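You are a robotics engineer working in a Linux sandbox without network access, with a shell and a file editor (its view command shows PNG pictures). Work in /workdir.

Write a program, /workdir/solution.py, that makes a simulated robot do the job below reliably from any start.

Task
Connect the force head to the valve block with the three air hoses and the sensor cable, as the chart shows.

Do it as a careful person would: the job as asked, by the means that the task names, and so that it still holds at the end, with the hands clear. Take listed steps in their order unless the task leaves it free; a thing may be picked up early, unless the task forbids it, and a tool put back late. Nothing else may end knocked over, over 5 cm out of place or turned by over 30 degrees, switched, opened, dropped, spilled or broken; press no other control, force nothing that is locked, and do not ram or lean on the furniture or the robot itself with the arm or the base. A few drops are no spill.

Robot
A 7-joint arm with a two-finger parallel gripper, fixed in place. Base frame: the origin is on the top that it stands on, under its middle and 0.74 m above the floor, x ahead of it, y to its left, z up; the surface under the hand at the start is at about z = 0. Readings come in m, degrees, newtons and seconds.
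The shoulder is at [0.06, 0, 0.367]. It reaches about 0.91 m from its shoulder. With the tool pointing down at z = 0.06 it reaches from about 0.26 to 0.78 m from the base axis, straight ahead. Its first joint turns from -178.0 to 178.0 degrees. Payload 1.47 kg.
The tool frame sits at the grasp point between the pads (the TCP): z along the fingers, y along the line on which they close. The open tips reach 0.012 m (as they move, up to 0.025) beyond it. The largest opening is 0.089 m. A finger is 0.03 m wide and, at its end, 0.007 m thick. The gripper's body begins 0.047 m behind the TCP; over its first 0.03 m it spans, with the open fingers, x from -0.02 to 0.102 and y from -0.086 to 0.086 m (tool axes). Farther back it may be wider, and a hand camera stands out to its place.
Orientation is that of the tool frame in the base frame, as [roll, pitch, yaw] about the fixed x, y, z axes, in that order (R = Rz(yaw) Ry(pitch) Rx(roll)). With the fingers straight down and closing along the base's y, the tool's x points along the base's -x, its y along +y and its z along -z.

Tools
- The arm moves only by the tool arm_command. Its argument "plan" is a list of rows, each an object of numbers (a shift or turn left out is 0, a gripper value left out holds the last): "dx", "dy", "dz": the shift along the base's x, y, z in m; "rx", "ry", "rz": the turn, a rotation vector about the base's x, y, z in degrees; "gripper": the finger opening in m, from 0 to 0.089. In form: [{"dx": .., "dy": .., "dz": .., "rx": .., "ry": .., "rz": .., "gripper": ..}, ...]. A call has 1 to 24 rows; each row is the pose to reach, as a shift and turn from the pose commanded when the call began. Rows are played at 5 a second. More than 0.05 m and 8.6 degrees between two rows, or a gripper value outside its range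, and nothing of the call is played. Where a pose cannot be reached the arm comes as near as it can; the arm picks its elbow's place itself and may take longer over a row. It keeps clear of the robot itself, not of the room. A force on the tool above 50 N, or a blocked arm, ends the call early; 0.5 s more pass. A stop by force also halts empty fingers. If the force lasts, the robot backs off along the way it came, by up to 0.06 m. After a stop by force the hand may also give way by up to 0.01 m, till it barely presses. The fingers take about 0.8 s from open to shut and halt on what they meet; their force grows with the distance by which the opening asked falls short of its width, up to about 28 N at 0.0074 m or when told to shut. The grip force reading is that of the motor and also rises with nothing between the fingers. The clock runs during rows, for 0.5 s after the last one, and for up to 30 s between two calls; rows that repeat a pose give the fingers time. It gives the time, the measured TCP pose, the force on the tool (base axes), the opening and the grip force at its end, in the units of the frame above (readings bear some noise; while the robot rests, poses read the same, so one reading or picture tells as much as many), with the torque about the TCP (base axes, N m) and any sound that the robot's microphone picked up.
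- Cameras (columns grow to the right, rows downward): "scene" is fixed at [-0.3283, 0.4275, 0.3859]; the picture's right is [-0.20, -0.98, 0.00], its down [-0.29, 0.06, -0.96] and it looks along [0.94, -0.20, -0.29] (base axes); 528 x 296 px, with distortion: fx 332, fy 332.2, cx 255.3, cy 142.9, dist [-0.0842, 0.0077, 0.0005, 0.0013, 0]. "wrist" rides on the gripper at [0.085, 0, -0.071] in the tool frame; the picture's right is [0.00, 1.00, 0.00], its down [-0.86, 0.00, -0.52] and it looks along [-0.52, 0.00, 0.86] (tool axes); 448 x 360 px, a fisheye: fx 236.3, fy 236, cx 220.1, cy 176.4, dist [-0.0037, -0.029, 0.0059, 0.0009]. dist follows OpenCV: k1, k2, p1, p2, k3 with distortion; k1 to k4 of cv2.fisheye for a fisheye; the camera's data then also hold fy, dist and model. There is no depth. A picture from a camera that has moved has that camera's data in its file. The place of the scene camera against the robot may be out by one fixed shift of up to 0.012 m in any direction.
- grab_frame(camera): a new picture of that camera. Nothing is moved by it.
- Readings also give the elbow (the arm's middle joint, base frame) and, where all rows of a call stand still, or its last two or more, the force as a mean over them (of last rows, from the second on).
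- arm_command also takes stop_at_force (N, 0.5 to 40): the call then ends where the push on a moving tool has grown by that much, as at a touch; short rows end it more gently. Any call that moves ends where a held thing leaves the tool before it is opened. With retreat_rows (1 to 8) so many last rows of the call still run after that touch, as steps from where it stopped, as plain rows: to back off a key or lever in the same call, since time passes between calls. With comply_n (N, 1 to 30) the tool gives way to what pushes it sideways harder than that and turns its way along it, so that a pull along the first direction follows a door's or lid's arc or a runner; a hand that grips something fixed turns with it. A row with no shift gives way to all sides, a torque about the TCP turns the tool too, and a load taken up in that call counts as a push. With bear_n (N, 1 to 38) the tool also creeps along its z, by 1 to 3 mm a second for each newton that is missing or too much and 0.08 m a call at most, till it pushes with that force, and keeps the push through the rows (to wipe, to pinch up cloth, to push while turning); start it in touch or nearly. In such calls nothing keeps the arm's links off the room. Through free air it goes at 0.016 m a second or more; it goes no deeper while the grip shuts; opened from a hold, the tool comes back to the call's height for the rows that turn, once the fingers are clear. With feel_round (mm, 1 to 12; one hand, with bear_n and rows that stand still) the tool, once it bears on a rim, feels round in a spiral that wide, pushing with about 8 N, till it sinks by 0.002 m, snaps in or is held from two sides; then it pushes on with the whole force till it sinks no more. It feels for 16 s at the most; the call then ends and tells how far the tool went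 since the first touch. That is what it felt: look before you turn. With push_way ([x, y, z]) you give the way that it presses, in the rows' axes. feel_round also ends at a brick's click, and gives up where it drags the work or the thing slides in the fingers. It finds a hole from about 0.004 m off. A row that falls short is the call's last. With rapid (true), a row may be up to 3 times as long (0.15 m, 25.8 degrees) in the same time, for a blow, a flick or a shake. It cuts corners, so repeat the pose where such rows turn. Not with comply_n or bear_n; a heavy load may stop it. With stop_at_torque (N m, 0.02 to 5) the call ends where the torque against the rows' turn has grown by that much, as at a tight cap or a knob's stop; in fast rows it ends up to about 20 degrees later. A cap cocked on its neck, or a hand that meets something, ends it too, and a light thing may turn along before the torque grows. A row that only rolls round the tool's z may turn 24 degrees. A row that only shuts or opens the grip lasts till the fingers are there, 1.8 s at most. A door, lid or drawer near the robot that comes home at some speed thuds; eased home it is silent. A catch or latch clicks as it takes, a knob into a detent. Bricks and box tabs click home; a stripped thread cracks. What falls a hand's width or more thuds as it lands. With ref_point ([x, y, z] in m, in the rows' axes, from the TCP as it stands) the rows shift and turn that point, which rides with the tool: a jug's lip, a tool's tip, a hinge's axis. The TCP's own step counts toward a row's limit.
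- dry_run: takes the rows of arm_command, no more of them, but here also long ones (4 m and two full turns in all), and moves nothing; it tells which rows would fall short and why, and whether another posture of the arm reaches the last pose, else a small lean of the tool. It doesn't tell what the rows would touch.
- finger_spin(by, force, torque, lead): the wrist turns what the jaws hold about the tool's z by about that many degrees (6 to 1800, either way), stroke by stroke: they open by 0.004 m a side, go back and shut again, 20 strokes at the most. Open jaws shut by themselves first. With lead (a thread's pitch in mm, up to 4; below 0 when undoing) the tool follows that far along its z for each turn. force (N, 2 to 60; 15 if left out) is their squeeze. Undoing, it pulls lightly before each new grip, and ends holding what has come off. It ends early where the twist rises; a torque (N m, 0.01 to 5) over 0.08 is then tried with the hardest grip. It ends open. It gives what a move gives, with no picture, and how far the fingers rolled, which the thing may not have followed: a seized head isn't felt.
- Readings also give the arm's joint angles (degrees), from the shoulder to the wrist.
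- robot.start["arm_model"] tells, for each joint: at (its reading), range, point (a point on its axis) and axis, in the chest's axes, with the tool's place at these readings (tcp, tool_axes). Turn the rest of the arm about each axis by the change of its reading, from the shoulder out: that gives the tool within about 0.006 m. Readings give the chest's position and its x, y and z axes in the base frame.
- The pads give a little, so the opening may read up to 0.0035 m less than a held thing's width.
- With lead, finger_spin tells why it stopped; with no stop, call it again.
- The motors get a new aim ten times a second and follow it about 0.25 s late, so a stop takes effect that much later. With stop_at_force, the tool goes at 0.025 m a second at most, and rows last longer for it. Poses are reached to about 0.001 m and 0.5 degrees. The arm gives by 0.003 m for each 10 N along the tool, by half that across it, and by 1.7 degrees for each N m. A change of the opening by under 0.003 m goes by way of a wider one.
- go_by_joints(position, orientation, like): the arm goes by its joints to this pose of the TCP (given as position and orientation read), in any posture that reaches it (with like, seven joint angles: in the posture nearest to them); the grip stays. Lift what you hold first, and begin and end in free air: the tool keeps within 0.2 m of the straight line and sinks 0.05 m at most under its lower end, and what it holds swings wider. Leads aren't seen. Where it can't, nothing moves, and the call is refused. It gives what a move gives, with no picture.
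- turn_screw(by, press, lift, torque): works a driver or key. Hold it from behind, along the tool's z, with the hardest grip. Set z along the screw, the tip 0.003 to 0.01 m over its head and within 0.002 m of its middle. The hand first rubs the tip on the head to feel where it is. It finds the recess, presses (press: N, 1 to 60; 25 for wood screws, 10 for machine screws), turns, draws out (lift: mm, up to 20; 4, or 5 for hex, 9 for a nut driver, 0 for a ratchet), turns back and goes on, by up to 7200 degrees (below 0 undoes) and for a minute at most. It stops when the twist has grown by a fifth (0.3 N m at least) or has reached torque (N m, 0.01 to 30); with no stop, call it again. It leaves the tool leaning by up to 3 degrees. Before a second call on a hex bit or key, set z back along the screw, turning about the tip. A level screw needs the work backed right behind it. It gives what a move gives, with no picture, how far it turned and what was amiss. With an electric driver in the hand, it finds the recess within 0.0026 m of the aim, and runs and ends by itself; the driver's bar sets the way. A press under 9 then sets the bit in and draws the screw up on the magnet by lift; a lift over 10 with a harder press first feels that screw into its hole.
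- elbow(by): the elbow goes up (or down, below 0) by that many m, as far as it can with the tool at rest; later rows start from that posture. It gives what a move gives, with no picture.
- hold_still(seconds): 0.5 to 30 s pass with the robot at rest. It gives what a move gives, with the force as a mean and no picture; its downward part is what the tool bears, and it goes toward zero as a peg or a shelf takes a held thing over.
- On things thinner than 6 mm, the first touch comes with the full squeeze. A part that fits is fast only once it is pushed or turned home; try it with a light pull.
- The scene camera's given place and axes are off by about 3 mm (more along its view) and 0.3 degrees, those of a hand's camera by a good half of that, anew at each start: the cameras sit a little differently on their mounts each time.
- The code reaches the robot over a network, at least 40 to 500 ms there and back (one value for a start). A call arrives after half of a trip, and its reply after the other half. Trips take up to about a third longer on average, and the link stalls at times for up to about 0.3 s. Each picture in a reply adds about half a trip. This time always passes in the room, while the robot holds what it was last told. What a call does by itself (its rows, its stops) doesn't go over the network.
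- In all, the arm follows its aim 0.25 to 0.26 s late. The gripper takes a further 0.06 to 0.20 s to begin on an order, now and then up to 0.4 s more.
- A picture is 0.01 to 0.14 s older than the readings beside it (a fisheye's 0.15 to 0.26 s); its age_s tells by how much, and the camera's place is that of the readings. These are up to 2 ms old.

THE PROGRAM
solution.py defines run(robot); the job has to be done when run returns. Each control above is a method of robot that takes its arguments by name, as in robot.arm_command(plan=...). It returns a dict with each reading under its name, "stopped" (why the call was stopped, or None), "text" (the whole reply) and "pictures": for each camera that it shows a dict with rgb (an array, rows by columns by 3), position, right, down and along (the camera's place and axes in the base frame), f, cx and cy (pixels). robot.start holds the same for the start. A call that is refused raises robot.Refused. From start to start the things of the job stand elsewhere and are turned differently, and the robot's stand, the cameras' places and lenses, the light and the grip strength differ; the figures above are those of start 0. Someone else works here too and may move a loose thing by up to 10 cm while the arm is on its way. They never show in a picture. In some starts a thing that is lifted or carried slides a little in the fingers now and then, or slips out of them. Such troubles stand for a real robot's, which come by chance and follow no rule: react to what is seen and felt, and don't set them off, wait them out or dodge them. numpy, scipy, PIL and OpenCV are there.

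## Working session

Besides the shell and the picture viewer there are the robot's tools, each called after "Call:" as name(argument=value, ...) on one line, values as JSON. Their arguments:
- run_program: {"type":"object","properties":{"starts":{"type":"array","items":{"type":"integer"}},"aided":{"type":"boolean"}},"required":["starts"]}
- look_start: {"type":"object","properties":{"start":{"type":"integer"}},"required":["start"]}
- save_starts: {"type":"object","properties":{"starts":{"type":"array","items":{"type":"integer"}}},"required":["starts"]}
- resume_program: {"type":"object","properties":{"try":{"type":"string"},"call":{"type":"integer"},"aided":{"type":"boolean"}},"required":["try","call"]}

Start 0 reads:
time_s: 0.0
position: [0.3744, 0.1145, 0.3968]
orientation: [-180.0, 0.0, -180.0]
wrist_force: [-0.9, -0.1, -1.1]
torque: [0.03, -0.01, 0.0]
width: 0.0888
finger_force: 0.1
joint angles: [66.9, -36.6, -35.6, 131.1, -20.6, 80.7, -139.5]
elbow: [0.0333, -0.1414, 0.6265]
chest position: [-0.0, -0.0001, 0.3668]
chest axes: [[1.0, 0.0004, 0.0], [-0.0004, 1.0, 0.0], [0.0, 0.0, 1.0]]
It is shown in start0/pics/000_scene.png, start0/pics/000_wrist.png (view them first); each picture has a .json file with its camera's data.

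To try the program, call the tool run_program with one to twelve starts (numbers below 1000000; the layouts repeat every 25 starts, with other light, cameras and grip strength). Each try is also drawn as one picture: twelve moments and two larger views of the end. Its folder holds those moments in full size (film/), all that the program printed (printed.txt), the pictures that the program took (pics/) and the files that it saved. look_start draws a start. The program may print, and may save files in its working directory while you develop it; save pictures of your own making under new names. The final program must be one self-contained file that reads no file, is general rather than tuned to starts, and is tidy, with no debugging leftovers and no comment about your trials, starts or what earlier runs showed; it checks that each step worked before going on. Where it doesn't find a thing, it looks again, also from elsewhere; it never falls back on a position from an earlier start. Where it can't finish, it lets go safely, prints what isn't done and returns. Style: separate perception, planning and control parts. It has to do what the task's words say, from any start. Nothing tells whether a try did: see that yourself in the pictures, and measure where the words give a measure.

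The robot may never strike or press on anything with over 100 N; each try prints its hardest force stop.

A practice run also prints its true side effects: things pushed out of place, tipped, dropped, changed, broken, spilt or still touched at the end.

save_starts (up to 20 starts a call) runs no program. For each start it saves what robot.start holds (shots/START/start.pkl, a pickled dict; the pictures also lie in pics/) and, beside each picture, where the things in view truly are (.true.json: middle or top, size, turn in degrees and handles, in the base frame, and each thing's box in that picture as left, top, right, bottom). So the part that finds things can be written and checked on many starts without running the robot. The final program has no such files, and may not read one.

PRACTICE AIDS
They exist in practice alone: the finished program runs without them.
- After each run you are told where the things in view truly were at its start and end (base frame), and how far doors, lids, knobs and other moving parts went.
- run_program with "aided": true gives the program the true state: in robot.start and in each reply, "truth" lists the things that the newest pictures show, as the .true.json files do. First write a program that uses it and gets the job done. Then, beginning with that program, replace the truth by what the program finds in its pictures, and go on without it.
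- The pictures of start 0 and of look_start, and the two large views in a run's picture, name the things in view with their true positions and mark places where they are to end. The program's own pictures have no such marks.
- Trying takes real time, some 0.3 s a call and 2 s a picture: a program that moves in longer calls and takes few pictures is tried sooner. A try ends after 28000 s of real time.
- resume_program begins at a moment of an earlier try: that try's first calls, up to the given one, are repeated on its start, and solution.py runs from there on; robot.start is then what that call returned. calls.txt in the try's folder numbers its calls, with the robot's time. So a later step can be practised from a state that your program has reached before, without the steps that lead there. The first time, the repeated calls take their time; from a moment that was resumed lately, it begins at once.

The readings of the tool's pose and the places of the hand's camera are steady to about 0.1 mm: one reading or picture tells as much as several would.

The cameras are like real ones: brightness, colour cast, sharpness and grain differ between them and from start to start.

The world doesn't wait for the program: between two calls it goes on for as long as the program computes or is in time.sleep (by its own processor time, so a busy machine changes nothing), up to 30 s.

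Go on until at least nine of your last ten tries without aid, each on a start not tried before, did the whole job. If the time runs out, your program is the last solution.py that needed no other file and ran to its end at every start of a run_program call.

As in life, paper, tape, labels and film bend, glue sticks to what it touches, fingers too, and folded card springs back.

```bash
cd /workdir; ls -laR . | head -50; cat start0/pics/*.json; nproc; python3 -c "import cv2, scipy, numpy; print(cv2.__version__, scipy.__version__, numpy.__version__)"
```

```text
.:
total 16
drwxr-xr-x  4 agent agent 4096 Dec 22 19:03 .
drwxr-xr-x 22 root  root  4096 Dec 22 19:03 ..
drwxr-xr-x  2 agent agent 4096 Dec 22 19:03 pics
drwxr-xr-x  3 agent agent 4096 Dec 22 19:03 start0

./pics:
total 8
drwxr-xr-x 2 agent agent 4096 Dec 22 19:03 .
drwxr-xr-x 4 agent agent 4096 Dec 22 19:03 ..

./start0:
total 12
drwxr-xr-x 3 agent agent 4096 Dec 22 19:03 .
drwxr-xr-x 4 agent agent 4096 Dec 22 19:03 ..
drwxr-xr-x 2 agent agent 4096 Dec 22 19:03 pics

./start0/pics:
total 444
drwxr-xr-x 2 agent agent   4096 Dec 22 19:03 .
drwxr-xr-x 3 agent agent   4096 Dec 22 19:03 ..
-rw-r--r-- 1 agent agent    278 Jan  1  1970 000_scene.json
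-rw-r--r-- 1 agent agent 200906 Jan  1  1970 000_scene.png
-rw-r--r-- 1 agent agent    271 Jan  1  1970 000_wrist.json
-rw-r--r-- 1 agent agent 231607 Jan  1  1970 000_wrist.png
{"position": [-0.3283, 0.4275, 0.3859], "right": [-0.2045, -0.9789, 0.0], "down": [-0.2884, 0.0603, -0.9556], "along": [0.9354, -0.1954, -0.2946], "f": 332.0, "cx": 255.3, "cy": 142.9, "fy": 332.2, "dist": [-0.0842, 0.0077, 0.0005, 0.0013, 0], "model": "radial", "age_s": 0.025}{"position": [0.2888, 0.1144, 0.4686], "right": [-0.0018, 1.0, 0.0004], "down": [0.8562, 0.0014, 0.5166], "along": [0.5166, 0.0013, -0.8562], "f": 236.3, "cx": 220.1, "cy": 176.4, "fy": 236.0, "dist": [-0.0037, -0.029, 0.0059, 0.0009], "model": "fisheye", "age_s": 0.194}2
4.12.0 1.16.1 2.3.5
```

View /workdir/start0/pics/000_scene.png

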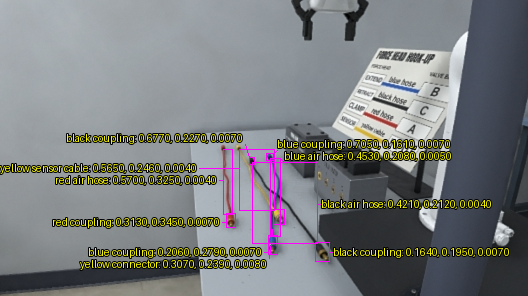

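View /workdir/start0/pics/000_wrist.png

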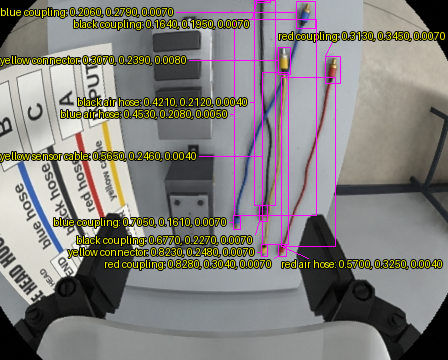

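Call:
save_starts(starts=[0,1,2,3,4,5,6,7,8,9,10,11])

```text
shots/0: start.pkl, pics/000_scene.true.json, pics/000_wrist.true.json
shots/1: start.pkl, pics/000_scene.true.json, pics/000_wrist.true.json
shots/2: start.pkl, pics/000_scene.true.json, pics/000_wrist.true.json
shots/3: start.pkl, pics/000_scene.true.json, pics/000_wrist.true.json
shots/4: start.pkl, pics/000_scene.true.json, pics/000_wrist.true.json
shots/5: start.pkl, pics/000_scene.true.json, pics/000_wrist.true.json
shots/6: start.pkl, pics/000_scene.true.json, pics/000_wrist.true.json
shots/7: start.pkl, pics/000_scene.true.json, pics/000_wrist.true.json
shots/8: start.pkl, pics/000_scene.true.json, pics/000_wrist.true.json
shots/9: start.pkl, pics/000_scene.true.json, pics/000_wrist.true.json
shots/10: start.pkl, pics/000_scene.true.json, pics/000_wrist.true.json
shots/11: start.pkl, pics/000_scene.true.json, pics/000_wrist.true.json
```

Call:
look_start(start=1)

```text
time_s: 0.0
position: [0.4626, -0.0011, 0.3046]
orientation: [180.0, 0.0, -180.0]
wrist_force: [-0.4, 0.5, 0.1]
torque: [0.0, 0.0, 0.03]
width: 0.0887
finger_force: 0.1
joint angles: [68.9, -26.5, -62.6, 131.6, -26.2, 63.8, -158.9]
elbow: [0.0657, -0.1174, 0.6395]
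chest position: [-0.0001, -0.0, 0.3668]
chest axes: [[1.0, 0.0004, 0.0], [-0.0004, 1.0, 0.0], [0.0, 0.0, 1.0]]
pictures: runs/002_start1/pics/000_scene.png, runs/002_start1/pics/000_wrist.png
```

```bash
cd /workdir; ls -R shots/0; cat shots/0/pics/*.true.json; python3 -c "
import pickle
d=pickle.load(open('shots/0/start.pkl','rb'))
for k,v in d.items():
    if k!='pictures': print(k,':',v)
for k,v in d['pictures'].items():
    print(k,{a:(b if a!='rgb' else b.shape) for a,b in v.items()})
"
mkdir -p tmp; python3 -c "
import pickle,cv2,numpy as np
for s in range(12):
    d=pickle.load(open(f'shots/{s}/start.pkl','rb'))
    for k,v in d['pictures'].items():
        cv2.imwrite(f'tmp/s{s}_{k}.png',cv2.resize(v['rgb'][...,::-1],None,fx=3,fy=3,interpolation=cv2.INTER_CUBIC))
"
```

```text
shots/0:
pics
start.pkl

shots/0/pics:
000_scene.json
000_scene.png
000_scene.true.json
000_wrist.json
000_wrist.png
000_wrist.true.json
{"time_s": 0.0, "things": [{"name": "red air hose", "centre": [0.57, 0.325, 0.004], "corners": [[0.337, 0.343, 0.007], [0.804, 0.306, 0.007], [0.804, 0.306, 0.007], [0.337, 0.343, 0.007]], "top_z": 0.007, "box": [223, 149, 232, 214]}, {"name": "red coupling", "centre": [0.828, 0.304, 0.007], "size": [0.015, 0.015, 0.052], "yaw": 82.0, "tilt": 90, "foot_top_z": [0.0, 0.015]}, {"name": "red coupling", "centre": [0.313, 0.345, 0.007], "size": [0.015, 0.015, 0.052], "yaw": 81.0, "tilt": 90, "foot_top_z": [0.0, 0.015], "box": [226, 213, 235, 227]}, {"name": "blue air hose", "centre": [0.453, 0.208, 0.005], "corners": [[0.229, 0.273, 0.007], [0.681, 0.162, 0.007], [0.681, 0.162, 0.007], [0.229, 0.273, 0.007]], "top_z": 0.009, "box": [270, 158, 280, 236]}, {"name": "blue coupling", "centre": [0.705, 0.161, 0.007], "size": [0.015, 0.015, 0.052], "yaw": 84.0, "tilt":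 90, "foot_top_z": [0.0, 0.015], "box": [266, 153, 273, 160]}, {"name": "blue coupling", "centre": [0.206, 0.279, 0.007], "size": [0.015, 0.015, 0.052], "yaw": 75.0, "tilt": 90, "foot_top_z": [0.0, 0.015], "box": [268, 235, 277, 254]}, {"name": "yellow sensor cable", "centre": [0.565, 0.246, 0.004], "corners": [[0.331, 0.24, 0.01], [0.331, 0.24, 0.01], [0.799, 0.248, 0.007], [0.799, 0.248, 0.007]], "top_z": 0.01, "box": [239, 149, 274, 210]}, {"name": "yellow connector", "centre": [0.823, 0.248, 0.007], "size": [0.015, 0.015, 0.052], "yaw": 88.0, "tilt": 90, "foot_top_z": [0.0, 0.015]}, {"name": "yellow connector", "centre": [0.307, 0.239, 0.008], "size": [0.015, 0.015, 0.052], "yaw": -176.0, "tilt": 86, "foot_top_z": [-0.001, 0.017], "box": [273, 209, 284, 224]}, {"name": "black air hose", "centre": [0.421, 0.212, 0.004], "corners": [[0.188, 0.194, 0.007], [0.188, 0.194, 0.007], [0.653, 0.229, 0.007], [0.653, 0.229, 0.007]], "top_z": 0.007, "box": [252, 162, 317, 243]}, {"name": "black coupling", "centre": [0.677, 0.227, 0.007], "size": [0.015, 0.015, 0.052], "yaw": 84.0, "tilt": 90, "foot_top_z": [0.0, 0.015], "box": [249, 157, 254, 164]}, {"name": "black coupling", "centre": [0.164, 0.195, 0.007], "size": [0.015, 0.015, 0.052], "yaw": 84.0, "tilt": 90, "foot_top_z": [0.0, 0.015], "box": [315, 242, 329, 261]}]}{"time_s": 0.0, "things": [{"name": "red air hose", "centre": [0.57, 0.325, 0.004], "corners": [[0.337, 0.343, 0.007], [0.804, 0.306, 0.007], [0.804, 0.306, 0.007], [0.337, 0.343, 0.007]], "top_z": 0.007, "box": [281, 77, 335, 246]}, {"name": "red coupling", "centre": [0.828, 0.304, 0.007], "size": [0.015, 0.015, 0.052], "yaw": 82.0, "tilt": 90, "foot_top_z": [0.0, 0.015], "box": [278, 244, 286, 256]}, {"name": "red coupling", "centre": [0.313, 0.345, 0.007], "size":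 [0.015, 0.015, 0.052], "yaw": 81.0, "tilt": 90, "foot_top_z": [0.0, 0.015], "box": [325, 56, 340, 83]}, {"name": "blue air hose", "centre": [0.453, 0.208, 0.005], "corners": [[0.229, 0.273, 0.007], [0.681, 0.162, 0.007], [0.681, 0.162, 0.007], [0.229, 0.273, 0.007]], "top_z": 0.009, "box": [234, 19, 316, 215]}, {"name": "blue coupling", "centre": [0.705, 0.161, 0.007], "size": [0.015, 0.015, 0.052], "yaw": 84.0, "tilt": 90, "foot_top_z": [0.0, 0.015], "box": [233, 215, 240, 229]}, {"name": "blue coupling", "centre": [0.206, 0.279, 0.007], "size": [0.015, 0.015, 0.052], "yaw": 75.0, "tilt": 90, "foot_top_z": [0.0, 0.015], "box": [296, 1, 315, 28]}, {"name": "yellow sensor cable", "centre": [0.565, 0.246, 0.004], "corners": [[0.331, 0.24, 0.01], [0.331, 0.24, 0.01], [0.799, 0.248, 0.007], [0.799, 0.248, 0.007]], "top_z": 0.01, "box": [262, 72, 288, 244]}, {"name": "yellow connector", "centre": [0.823, 0.248, 0.007], "size": [0.015, 0.015, 0.052], "yaw": 88.0, "tilt": 90, "foot_top_z": [0.0, 0.015], "box": [261, 244, 267, 256]}, {"name": "yellow connector", "centre": [0.307, 0.239, 0.008], "size": [0.015, 0.015, 0.052], "yaw": -176.0, "tilt": 86, "foot_top_z": [-0.001, 0.017], "box": [278, 47, 290, 74]}, {"name": "black air hose", "centre": [0.421, 0.212, 0.004], "corners": [[0.188, 0.194, 0.007], [0.188, 0.194, 0.007], [0.653, 0.229, 0.007], [0.653, 0.229, 0.007]], "top_z": 0.007, "box": [254, 0, 275, 205]}, {"name": "black coupling", "centre": [0.677, 0.227, 0.007], "size": [0.015, 0.015, 0.052], "yaw": 84.0, "tilt": 90, "foot_top_z": [0.0, 0.015], "box": [259, 205, 267, 221]}, {"name": "black coupling", "centre": [0.164, 0.195, 0.007], "size": [0.015, 0.015, 0.052], "yaw": 84.0, "tilt": 90, "foot_top_z": [0.0, 0.015], "box": [256, -22, 270, 2]}]}stopped : None
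text : time_s: 0.0
position: [0.3744, 0.1145, 0.3968]
orientation: [-180.0, 0.0, -180.0]
wrist_force: [-0.9, -0.1, -1.1]
torque: [0.03, -0.01, 0.0]
width: 0.0888
finger_force: 0.1
joint angles: [66.9, -36.6, -35.6, 131.1, -20.6, 80.7, -139.5]
elbow: [0.0333, -0.1414, 0.6265]
chest position: [-0.0, -0.0001, 0.3668]
chest axes: [[1.0, 0.0004, 0.0], [-0.0004, 1.0, 0.0], [0.0, 0.0, 1.0]]
time_s : 0.0
position : [0.3744, 0.1145, 0.3968]
orientation : [-180.0, 0.0, -180.0]
wrist_force : [-0.9, -0.1, -1.1]
torque : [0.03, -0.01, 0.0]
width : 0.0888
finger_force : 0.1
joint angles : [66.9, -36.6, -35.6, 131.1, -20.6, 80.7, -139.5]
elbow : [0.0333, -0.1414, 0.6265]
chest position : [-0.0, -0.0001, 0.3668]
chest axes : [[1.0, 0.0004, 0.0], [-0.0004, 1.0, 0.0], [0.0, 0.0, 1.0]]
arm_model : {'at': [66.9, -36.6, -35.62, 131.08, -20.59, 80.67, -139.54], 'range': [[-175.0, 175.0], [-116.0, 118.0], [-175.0, 175.0], [-3.0, 181.0], [-175.0, 175.0], [-95.0, 178.0], [-175.0, 175.0]], 'point': [[0.06, 0.0, 0.0], [0.06, 0.0, 0.0], [-0.0085, -0.1607, 0.2353], [0.033, -0.1412, 0.2607], [0.3167, 0.0651, 0.2768], [0.3167, 0.0651, 0.2768], [0.3745, 0.1145, 0.1798]], 'axis': [[0.0, 0.0, 1.0], [-0.9198, 0.3923, 0.0], [-0.2339, -0.5484, 0.8028], [-0.5643, 0.749, 0.3472], [0.7505, 0.6406, -0.1621], [-0.6492, 0.7606, 0.0001], [-0.0001, 0.0001, -1.0]], 'slides': [False, False, False, False, False, False, False], 'tcp': [0.3745, 0.1145, 0.03], 'tool_axes': [[-1.0, -0.0004, 0.0001], [-0.0004, 1.0, 0.0001], [-0.0001, 0.0001, -1.0]]}
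scene {'position': array([-0.3283,  0.4275,  0.3859]), 'right': array([-0.2045, -0.9789,  0.    ]), 'down': array([-0.2884,  0.0603, -0.9556]), 'along': array([ 0.9354, -0.1954, -0.2946]), 'f': 332.0, 'cx': 255.3, 'cy': 142.9, 'fy': 332.2, 'dist': array([-0.0842,  0.0077,  0.0005,  0.0013,  0.    ]), 'model': 'radial', 'age_s': 0.025, 'rgb': (296, 528, 3)}
wrist {'position': array([0.2888, 0.1144, 0.4686]), 'right': array([-1.8e-03,  1.0e+00,  4.0e-04]), 'down': array([0.8562, 0.0014, 0.5166]), 'along': array([ 0.5166,  0.0013, -0.8562]), 'f': 236.3, 'cx': 220.1, 'cy': 176.4, 'fy': 236.0, 'dist': array([-0.0037, -0.029 ,  0.0059,  0.0009]), 'model': 'fisheye', 'age_s': 0.194, 'rgb': (360, 448, 3)}
```

View /workdir/tmp/s0_scene.png

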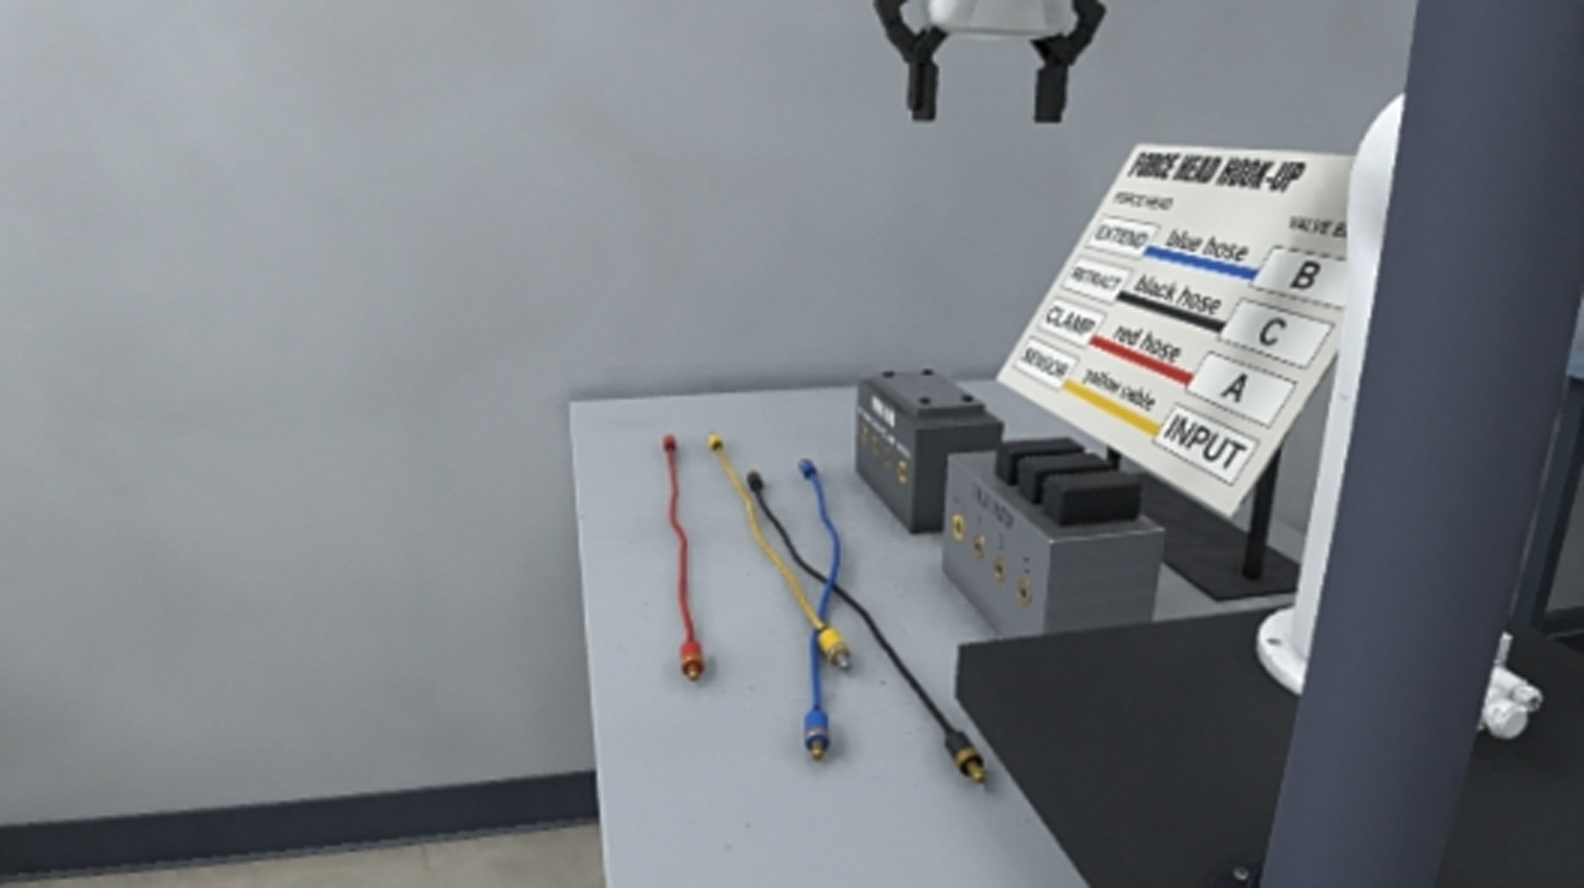

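View /workdir/tmp/s0_wrist.png

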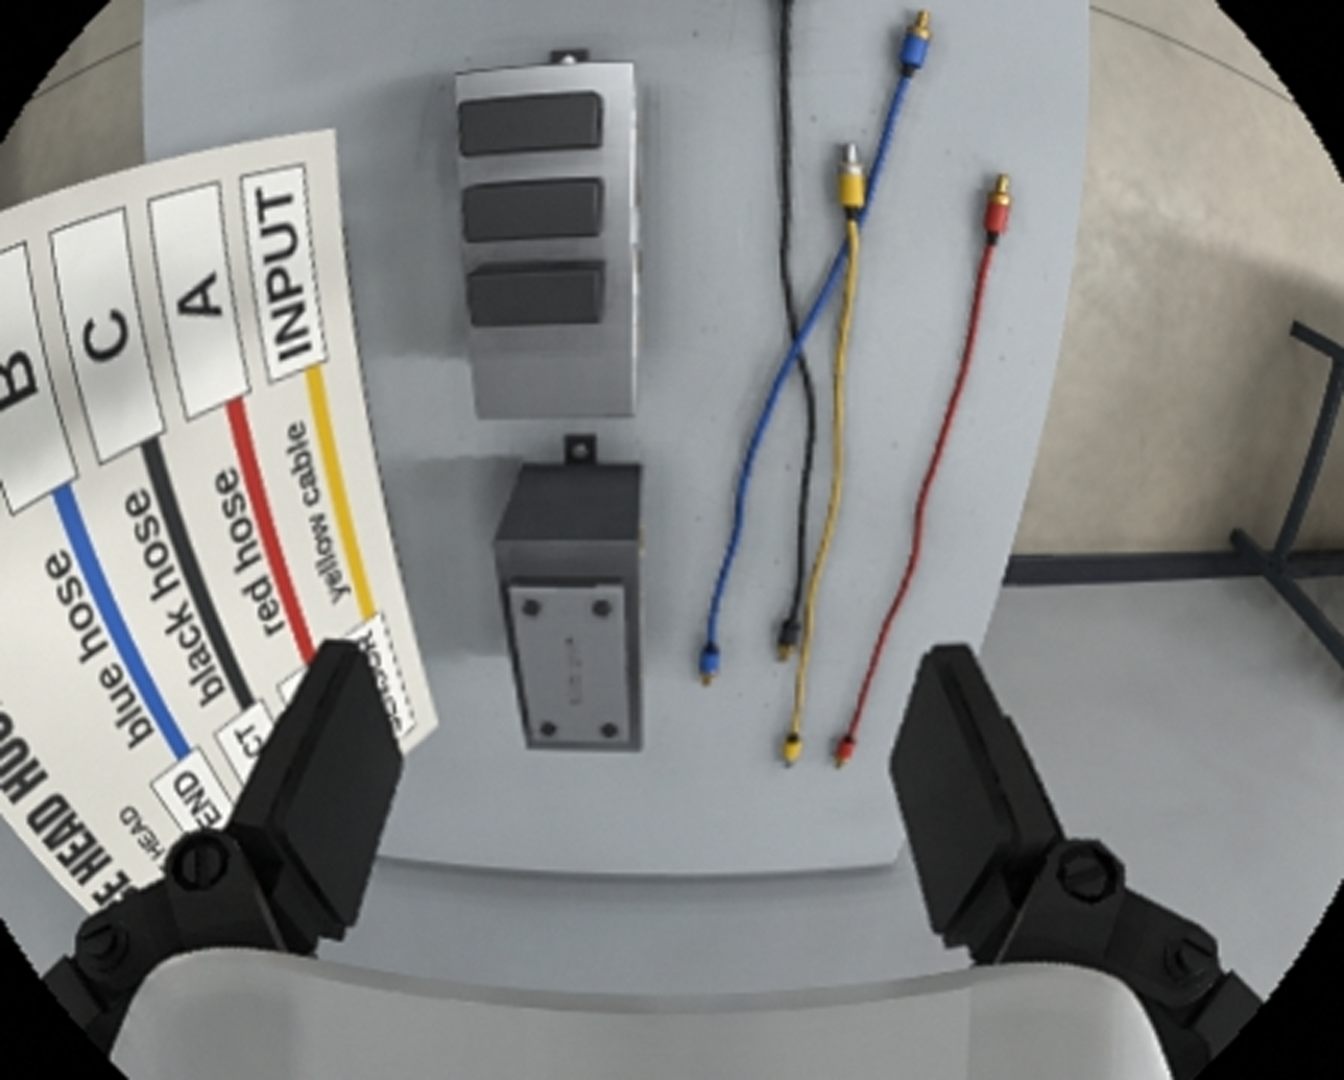

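```bash
cd /workdir; python3 -c "
import pickle,cv2,numpy as np
for g in range(3):
    rows=[]
    for s in range(g*4,g*4+4):
        d=pickle.load(open(f'shots/{s}/start.pkl','rb'))
        a=d['pictures']['scene']['rgb'][...,::-1]; b=d['pictures']['wrist']['rgb'][...,::-1]
        print(s,d['position'],d['orientation'],d['joint angles'],a.shape,b.shape,d['pictures']['scene']['position'],d['pictures']['scene']['along'], d['pictures']['wrist']['f'],d['pictures']['wrist']['model'])
        a=cv2.resize(a,None,fx=360/a.shape[0],fy=360/a.shape[0]); 
        im=np.zeros((360,1100,3),np.uint8); im[:,:a.shape[1]]=a[:360]; im[:b.shape[0],650:650+b.shape[1]]=b
        rows.append(im)
    cv2.imwrite(f'tmp/g{g}.png',np.vstack([np.hstack(rows[:2]),np.hstack(rows[2:])]))
"
```

```text
0 [0.3744, 0.1145, 0.3968] [-180.0, 0.0, -180.0] [66.9, -36.6, -35.6, 131.1, -20.6, 80.7, -139.5] (296, 528, 3) (360, 448, 3) [-0.3283  0.4275  0.3859] [ 0.9354 -0.1954 -0.2946] 236.3 fisheye
1 [0.4626, -0.0011, 0.3046] [180.0, 0.0, -180.0] [68.9, -26.5, -62.6, 131.6, -26.2, 63.8, -158.9] (296, 528, 3) (360, 448, 3) [-0.3289  0.8563  0.9023] [ 0.6451 -0.4799 -0.5946] 236.3 fisheye
2 [0.4156, 0.002, 0.3971] [-180.0, 0.0, 180.0] [76.2, -50.1, -52.1, 125.8, -37.3, 90.4, -143.6] (296, 528, 3) (360, 448, 3) [-0.3358  0.3476  0.4332] [ 0.9255 -0.1079 -0.3632] 236.3 fisheye
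3 [0.431, 0.0518, 0.4053] [180.0, 0.0, 180.0] [83.1, -43.9, -53.9, 121.9, -34.1, 88.0, -140.2] (296, 528, 3) (360, 448, 3) [-0.1773  0.4646  0.7216] [ 0.7065 -0.2229 -0.6717] 236.3 fisheye
4 [0.4005, -0.0165, 0.3405] [-180.0, 0.0, -180.0] [74.8, -59.0, -56.0, 135.4, -45.3, 88.3, -140.9] (296, 528, 3) (360, 448, 3) [-0.5015  1.146   1.1553] [ 0.5847 -0.5404 -0.6051] 236.3 fisheye
5 [0.4296, 0.278, 0.4021] [-180.0, 0.0, -180.0] [31.0, -3.3, 5.7, 108.3, 0.3, 75.0, -143.4] (296, 528, 3) (360, 448, 3) [0.9723 0.4439 0.9244] [-0.4801 -0.1839 -0.8577] 236.3 fisheye
6 [0.2241, 0.4132, 0.4001] [-180.0, 0.0, -180.0] [61.9, -6.7, 6.0, 112.3, 0.7, 74.4, -112.3] (296, 528, 3) (360, 448, 3) [-0.1853  0.4073  0.6987] [ 0.737  -0.1692 -0.6544] 236.3 fisheye
7 [0.3744, 0.1404, 0.4117] [-180.0, 0.0, 180.0] [67.9, -33.0, -33.5, 127.4, -17.7, 81.4, -138.4] (296, 528, 3) (360, 448, 3) [-0.3381  0.523   0.339 ] [ 0.9267 -0.2912 -0.2376] 236.3 fisheye
8 [0.3969, 0.0288, 0.3565] [180.0, 0.0, 180.0] [77.7, -53.8, -52.7, 134.3, -40.0, 86.4, -137.1] (296, 528, 3) (360, 448, 3) [-0.1432 -0.0386  0.7529] [ 0.5959  0.4403 -0.6716] 236.3 fisheye
9 [0.3775, 0.3379, 0.3908] [180.0, 0.0, -179.9] [39.6, -3.0, 7.0, 109.7, 0.4, 73.2, -133.6] (296, 528, 3) (360, 448, 3) [-0.3434  0.3706  0.37  ] [ 0.9511 -0.1339 -0.2783] 236.3 fisheye
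10 [0.188, 0.4494, 0.3363] [-180.0, 0.0, -180.0] [66.1, -0.7, 8.0, 116.3, 0.1, 64.5, -106.0] (296, 528, 3) (360, 448, 3) [0.8711 0.6721 0.8674] [-0.4366 -0.431  -0.7897] 236.3 fisheye
11 [0.2771, 0.4208, 0.3246] [180.0, 0.0, 180.0] [56.6, 1.0, 6.2, 116.2, -0.1, 62.8, -117.2] (296, 528, 3) (360, 448, 3) [0.4027 0.887  0.9069] [-0.0146 -0.6142 -0.789 ] 236.3 fisheye
```

View /workdir/tmp/g0.png

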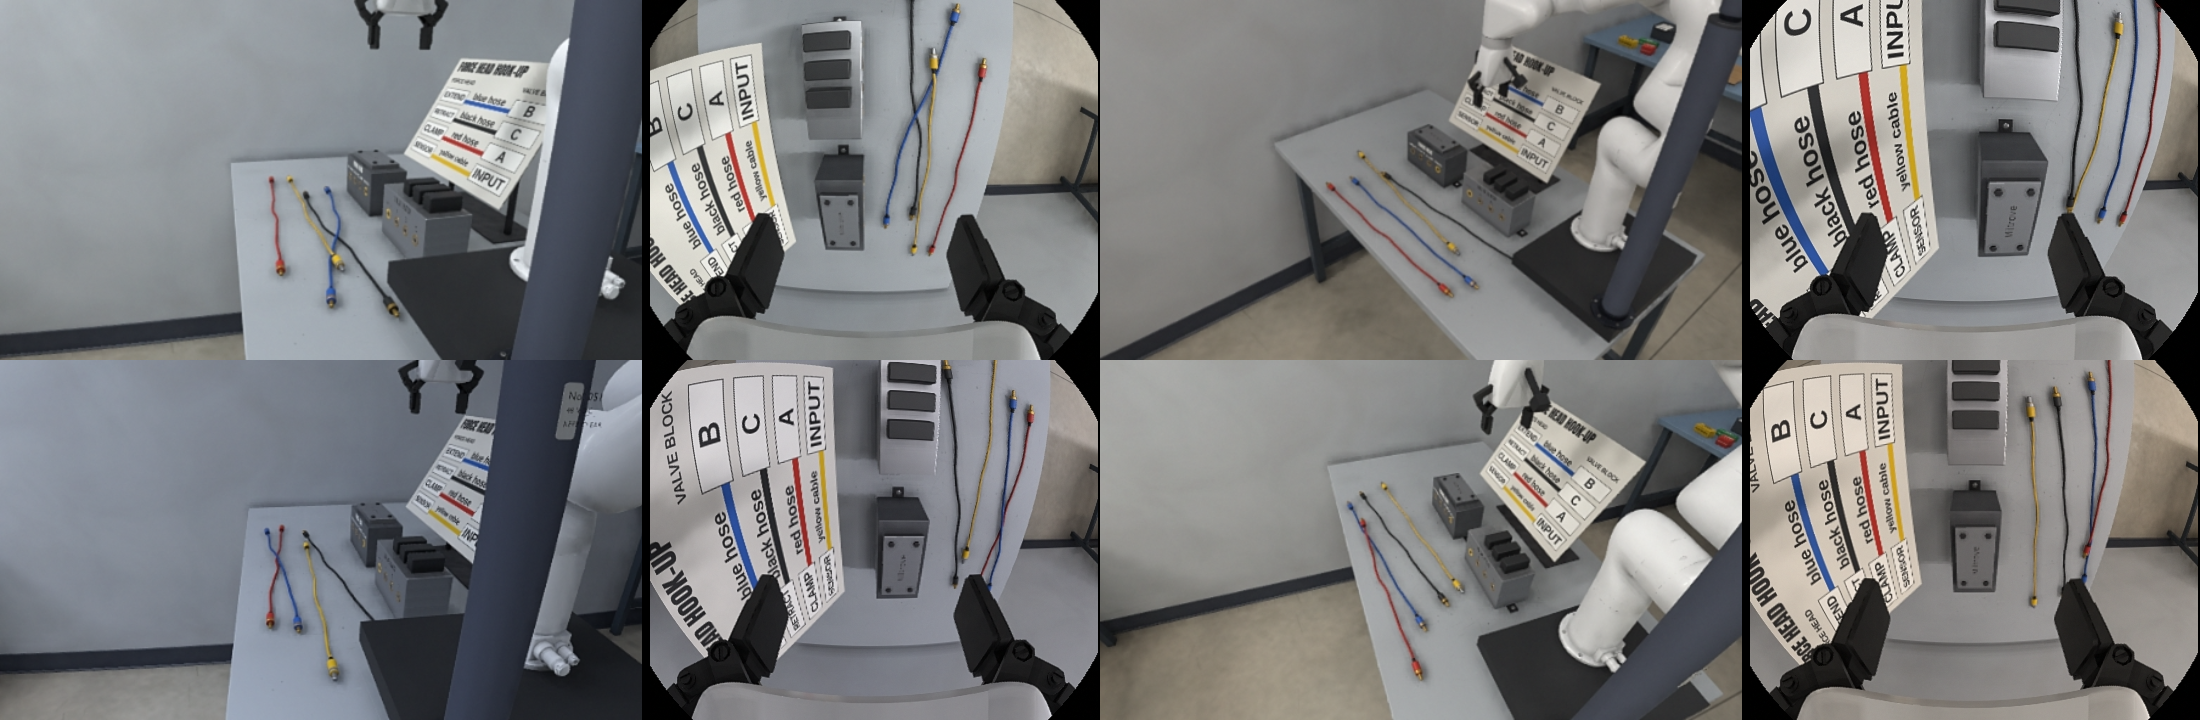

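View /workdir/tmp/g1.png

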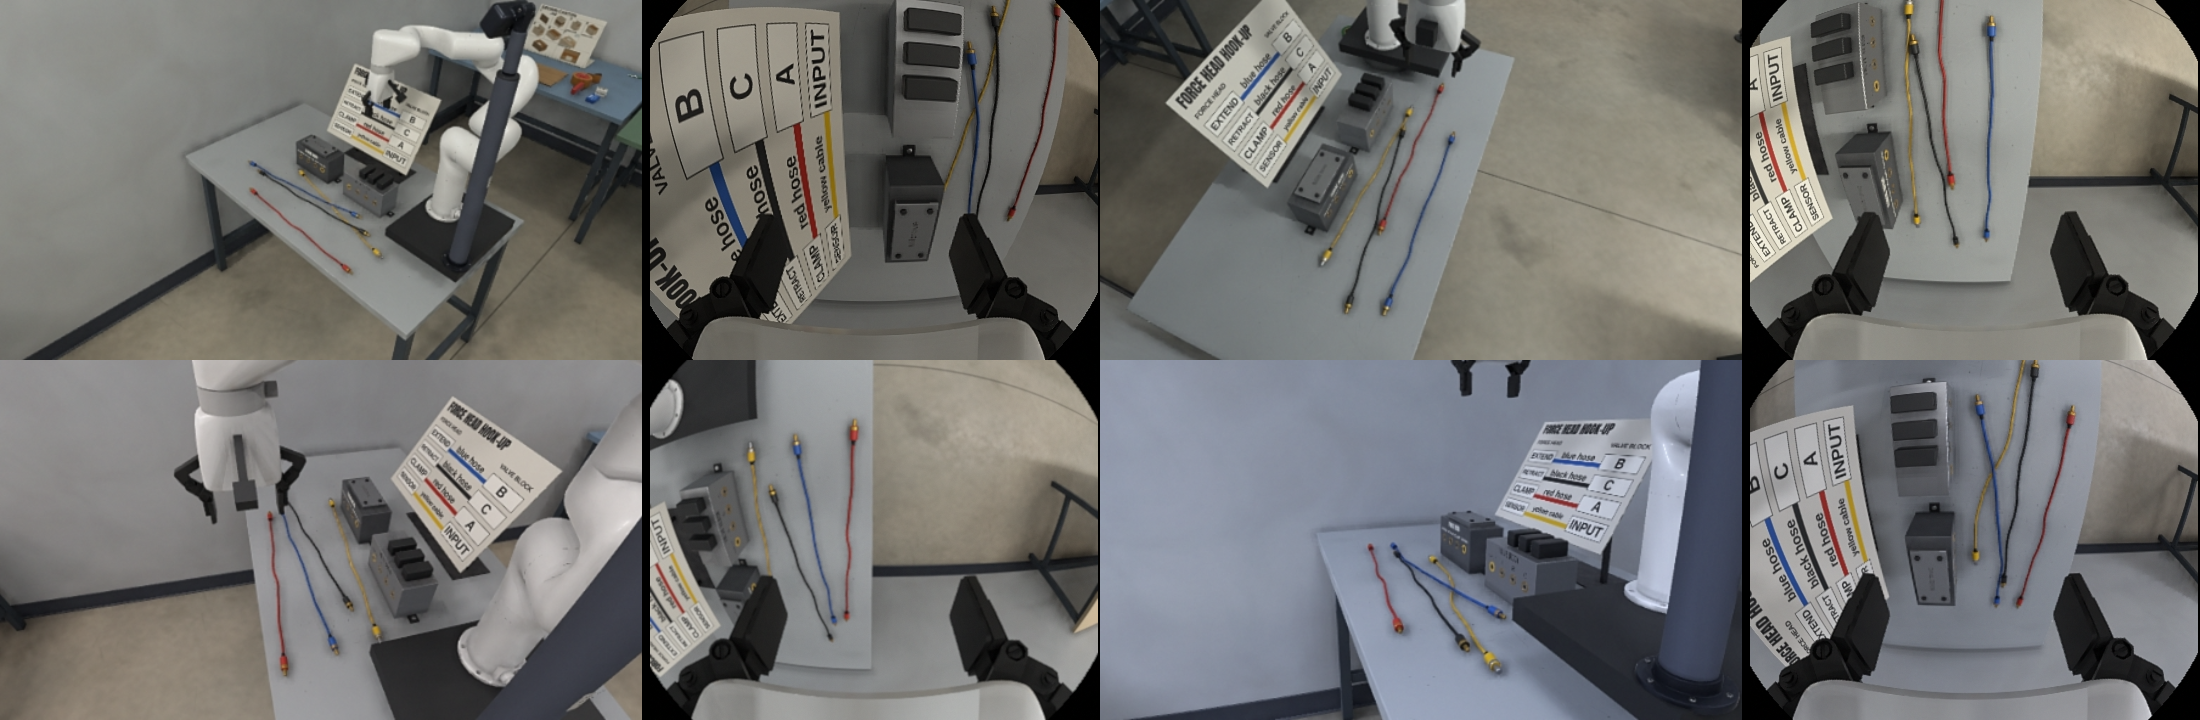

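View /workdir/tmp/g2.png

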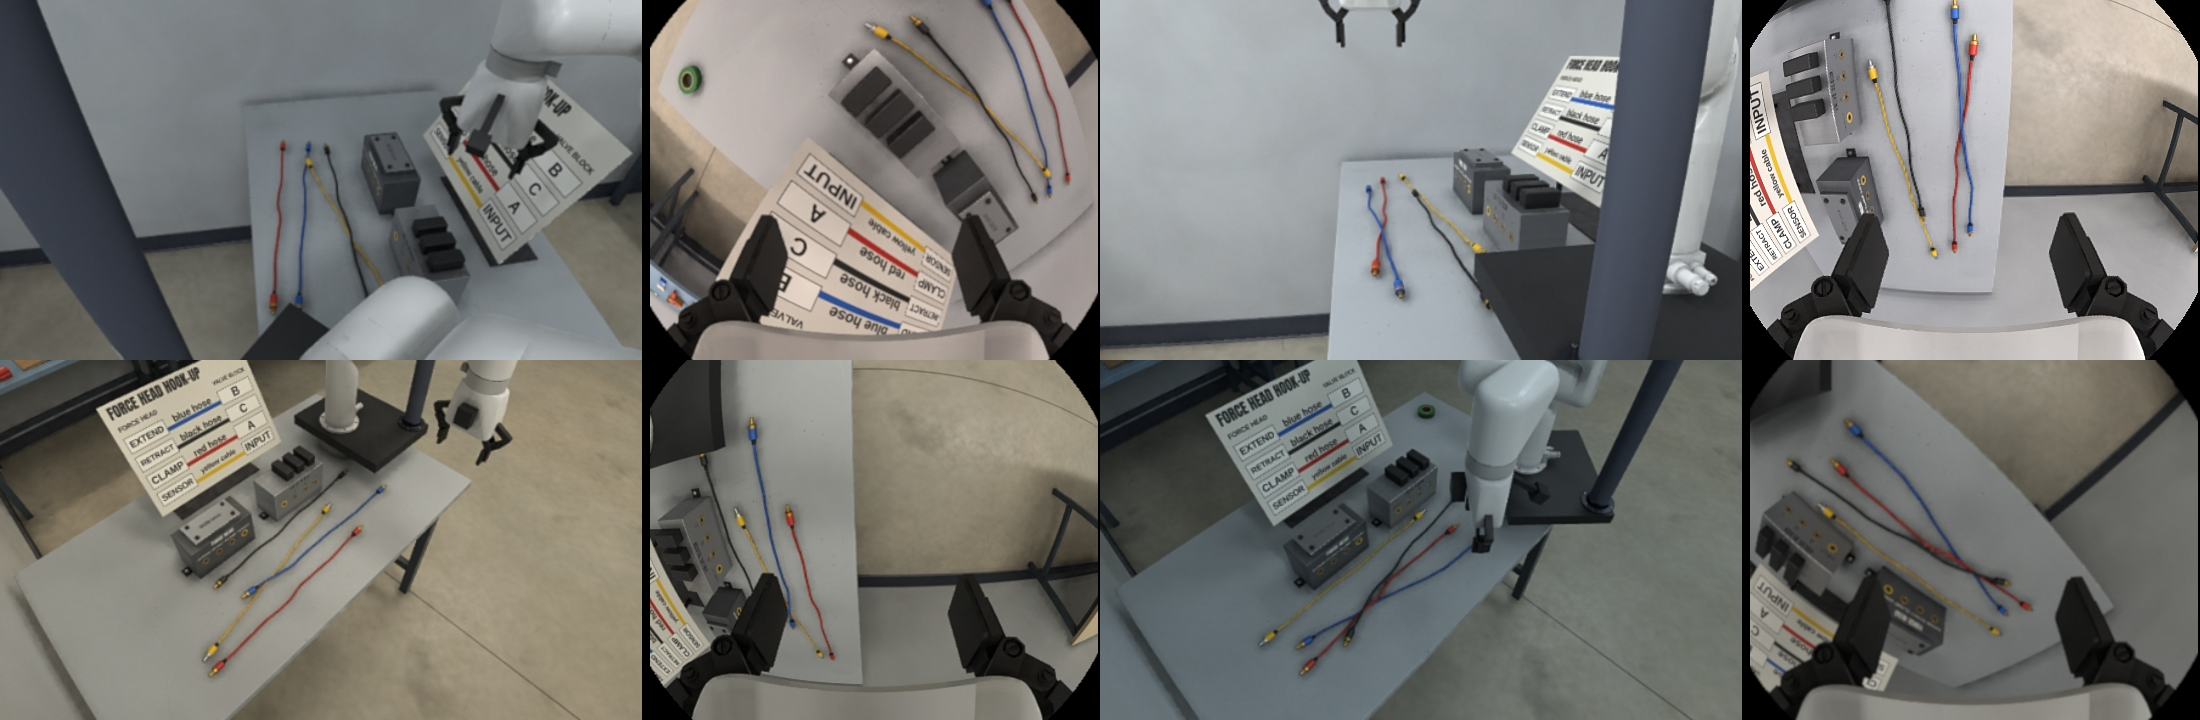

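Call:
save_starts(starts=[12,13,14,15,16,17,18,19,20,21,22,23,24,25,26,33])

```text
shots/12: start.pkl, pics/000_scene.true.json, pics/000_wrist.true.json
shots/13: start.pkl, pics/000_scene.true.json, pics/000_wrist.true.json
shots/14: start.pkl, pics/000_scene.true.json, pics/000_wrist.true.json
shots/15: start.pkl, pics/000_scene.true.json, pics/000_wrist.true.json
shots/16: start.pkl, pics/000_scene.true.json, pics/000_wrist.true.json
shots/17: start.pkl, pics/000_scene.true.json, pics/000_wrist.true.json
shots/18: start.pkl, pics/000_scene.true.json, pics/000_wrist.true.json
shots/19: start.pkl, pics/000_scene.true.json, pics/000_wrist.true.json
shots/20: start.pkl, pics/000_scene.true.json, pics/000_wrist.true.json
shots/21: start.pkl, pics/000_scene.true.json, pics/000_wrist.true.json
shots/22: start.pkl, pics/000_scene.true.json, pics/000_wrist.true.json
shots/23: start.pkl, pics/000_scene.true.json, pics/000_wrist.true.json
shots/24: start.pkl, pics/000_scene.true.json, pics/000_wrist.true.json
shots/25: start.pkl, pics/000_scene.true.json, pics/000_wrist.true.json
shots/26: start.pkl, pics/000_scene.true.json, pics/000_wrist.true.json
shots/33: start.pkl, pics/000_scene.true.json, pics/000_wrist.true.json
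```

```bash
cd /workdir; python3 -c "
import pickle,cv2,numpy as np
L=[12, 13, 14, 15, 16, 17, 18, 19, 20, 21, 22, 23, 24, 25, 26, 33]
for g in range(2):
    rows=[]
    for s in L[g*8:g*8+8]:
        d=pickle.load(open(f'shots/{s}/start.pkl','rb'))
        a=d['pictures']['scene']['rgb'][...,::-1]; b=d['pictures']['wrist']['rgb'][...,::-1]
        print(s,d['position'],d['orientation'],d['joint angles'],d['chest position'],d['pictures']['scene']['position'])
        im=np.zeros((360,980,3),np.uint8); im[:296,:a.shape[1]]=a[:360]; im[:b.shape[0],530:530+b.shape[1]]=b
        cv2.putText(im,str(s),(5,340),0,1,(255,255,255),2)
        rows.append(im)
    cv2.imwrite(f'tmp/g{g}.png',np.vstack([np.hstack(rows[i:i+2]) for i in range(0,8,2)]))
"
```

```text
12 [0.3758, 0.1109, 0.357] [-180.0, 0.0, 180.0] [67.6, -37.1, -39.1, 136.9, -23.2, 74.8, -138.9] [-0.0001, -0.0002, 0.3672] [-0.3875  0.4248  0.402 ]
13 [0.3245, 0.3362, 0.3414] [-180.0, 0.0, 180.0] [45.2, -8.5, 6.2, 123.7, 1.0, 64.7, -129.1] [-0.0001, 0.0001, 0.3671] [-0.25    0.4251  0.6897]
14 [0.1897, 0.3872, 0.3301] [-180.0, 0.0, -180.0] [65.1, -11.7, 6.0, 128.8, 1.4, 62.8, -109.6] [-0.0, 0.0001, 0.367] [-0.4024  0.4002  0.3877]
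15 [0.4482, -0.1159, 0.3468] [-180.0, 0.0, -179.9] [-103.5, -49.9, 65.8, 123.8, 44.5, 84.4, 126.0] [0.0, -0.0002, 0.367] [-0.3261  0.7208  0.9591]
16 [0.3568, 0.1523, 0.354] [180.0, 0.0, -180.0] [57.6, -31.2, -25.6, 138.3, -13.7, 70.8, -140.1] [0.0001, -0.0001, 0.367] [0.8966 0.627  0.8824]
17 [0.4267, 0.3208, 0.365] [-180.0, 0.0, -180.0] [33.9, 2.1, 7.4, 108.2, -0.3, 69.7, -138.7] [0.0001, 0.0001, 0.367] [-0.3729  0.3673  0.3565]
18 [0.4121, -0.1247, 0.3519] [-180.0, 0.0, -180.0] [-42.4, -20.8, 20.3, 132.2, 7.7, 67.6, 153.7] [-0.0001, 0.0, 0.3669] [-0.0158  0.6658  0.7749]
19 [0.3799, 0.0952, 0.3733] [-180.0, 0.0, -180.0] [66.0, -38.0, -38.7, 134.7, -23.2, 77.8, -141.1] [0.0001, 0.0001, 0.3669] [-0.3558  0.394   0.4075]
20 [0.2453, 0.3683, 0.3959] [-180.0, 0.0, -180.0] [55.8, -13.0, 6.7, 119.2, 1.6, 73.7, -118.0] [-0.0001, 0.0001, 0.3671] [-0.2392  0.5404  0.6459]
21 [0.449, 0.1184, 0.3287] [-180.0, 0.0, 180.0] [94.5, -35.6, -65.8, 127.3, -33.9, 72.4, -135.1] [0.0, 0.0001, 0.367] [-0.4486  0.5396  0.8765]
22 [0.4666, -0.083, 0.4056] [180.0, 0.0, 180.0] [-49.7, -15.3, 33.6, 117.0, 8.6, 76.0, 160.9] [-0.0002, 0.0001, 0.3671] [0.0068 0.4965 0.8487]
23 [0.3812, -0.0906, 0.4098] [180.0, 0.0, -179.9] [-85.9, -50.2, 46.6, 127.5, 33.9, 91.7, 129.3] [0.0, -0.0002, 0.3671] [-0.4429  0.6809  0.8839]
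24 [0.3226, 0.3022, 0.3329] [-180.0, 0.0, -180.0] [42.7, -13.4, 5.8, 130.0, 1.5, 63.3, -132.3] [-0.0001, -0.0001, 0.3671] [-0.2309  0.3865  0.7215]
25 [0.3076, 0.3049, 0.3358] [-180.0, 0.0, 180.0] [43.7, -15.0, 6.6, 131.0, 1.9, 63.9, -130.7] [-0.0, -0.0003, 0.367] [-0.1901  0.3813  0.7128]
26 [0.3833, 0.281, 0.3599] [180.0, 0.0, 180.0] [36.6, -9.0, 4.1, 121.2, 0.7, 67.8, -139.6] [-0.0, -0.0, 0.3668] [0.9685 0.6624 0.8165]
33 [0.459, -0.0593, 0.3556] [-180.0, 0.0, -179.9] [-96.5, -52.1, 64.6, 122.8, 45.5, 87.2, 132.9] [-0.0, -0.0001, 0.3672] [0.402  0.6244 1.0468]
```

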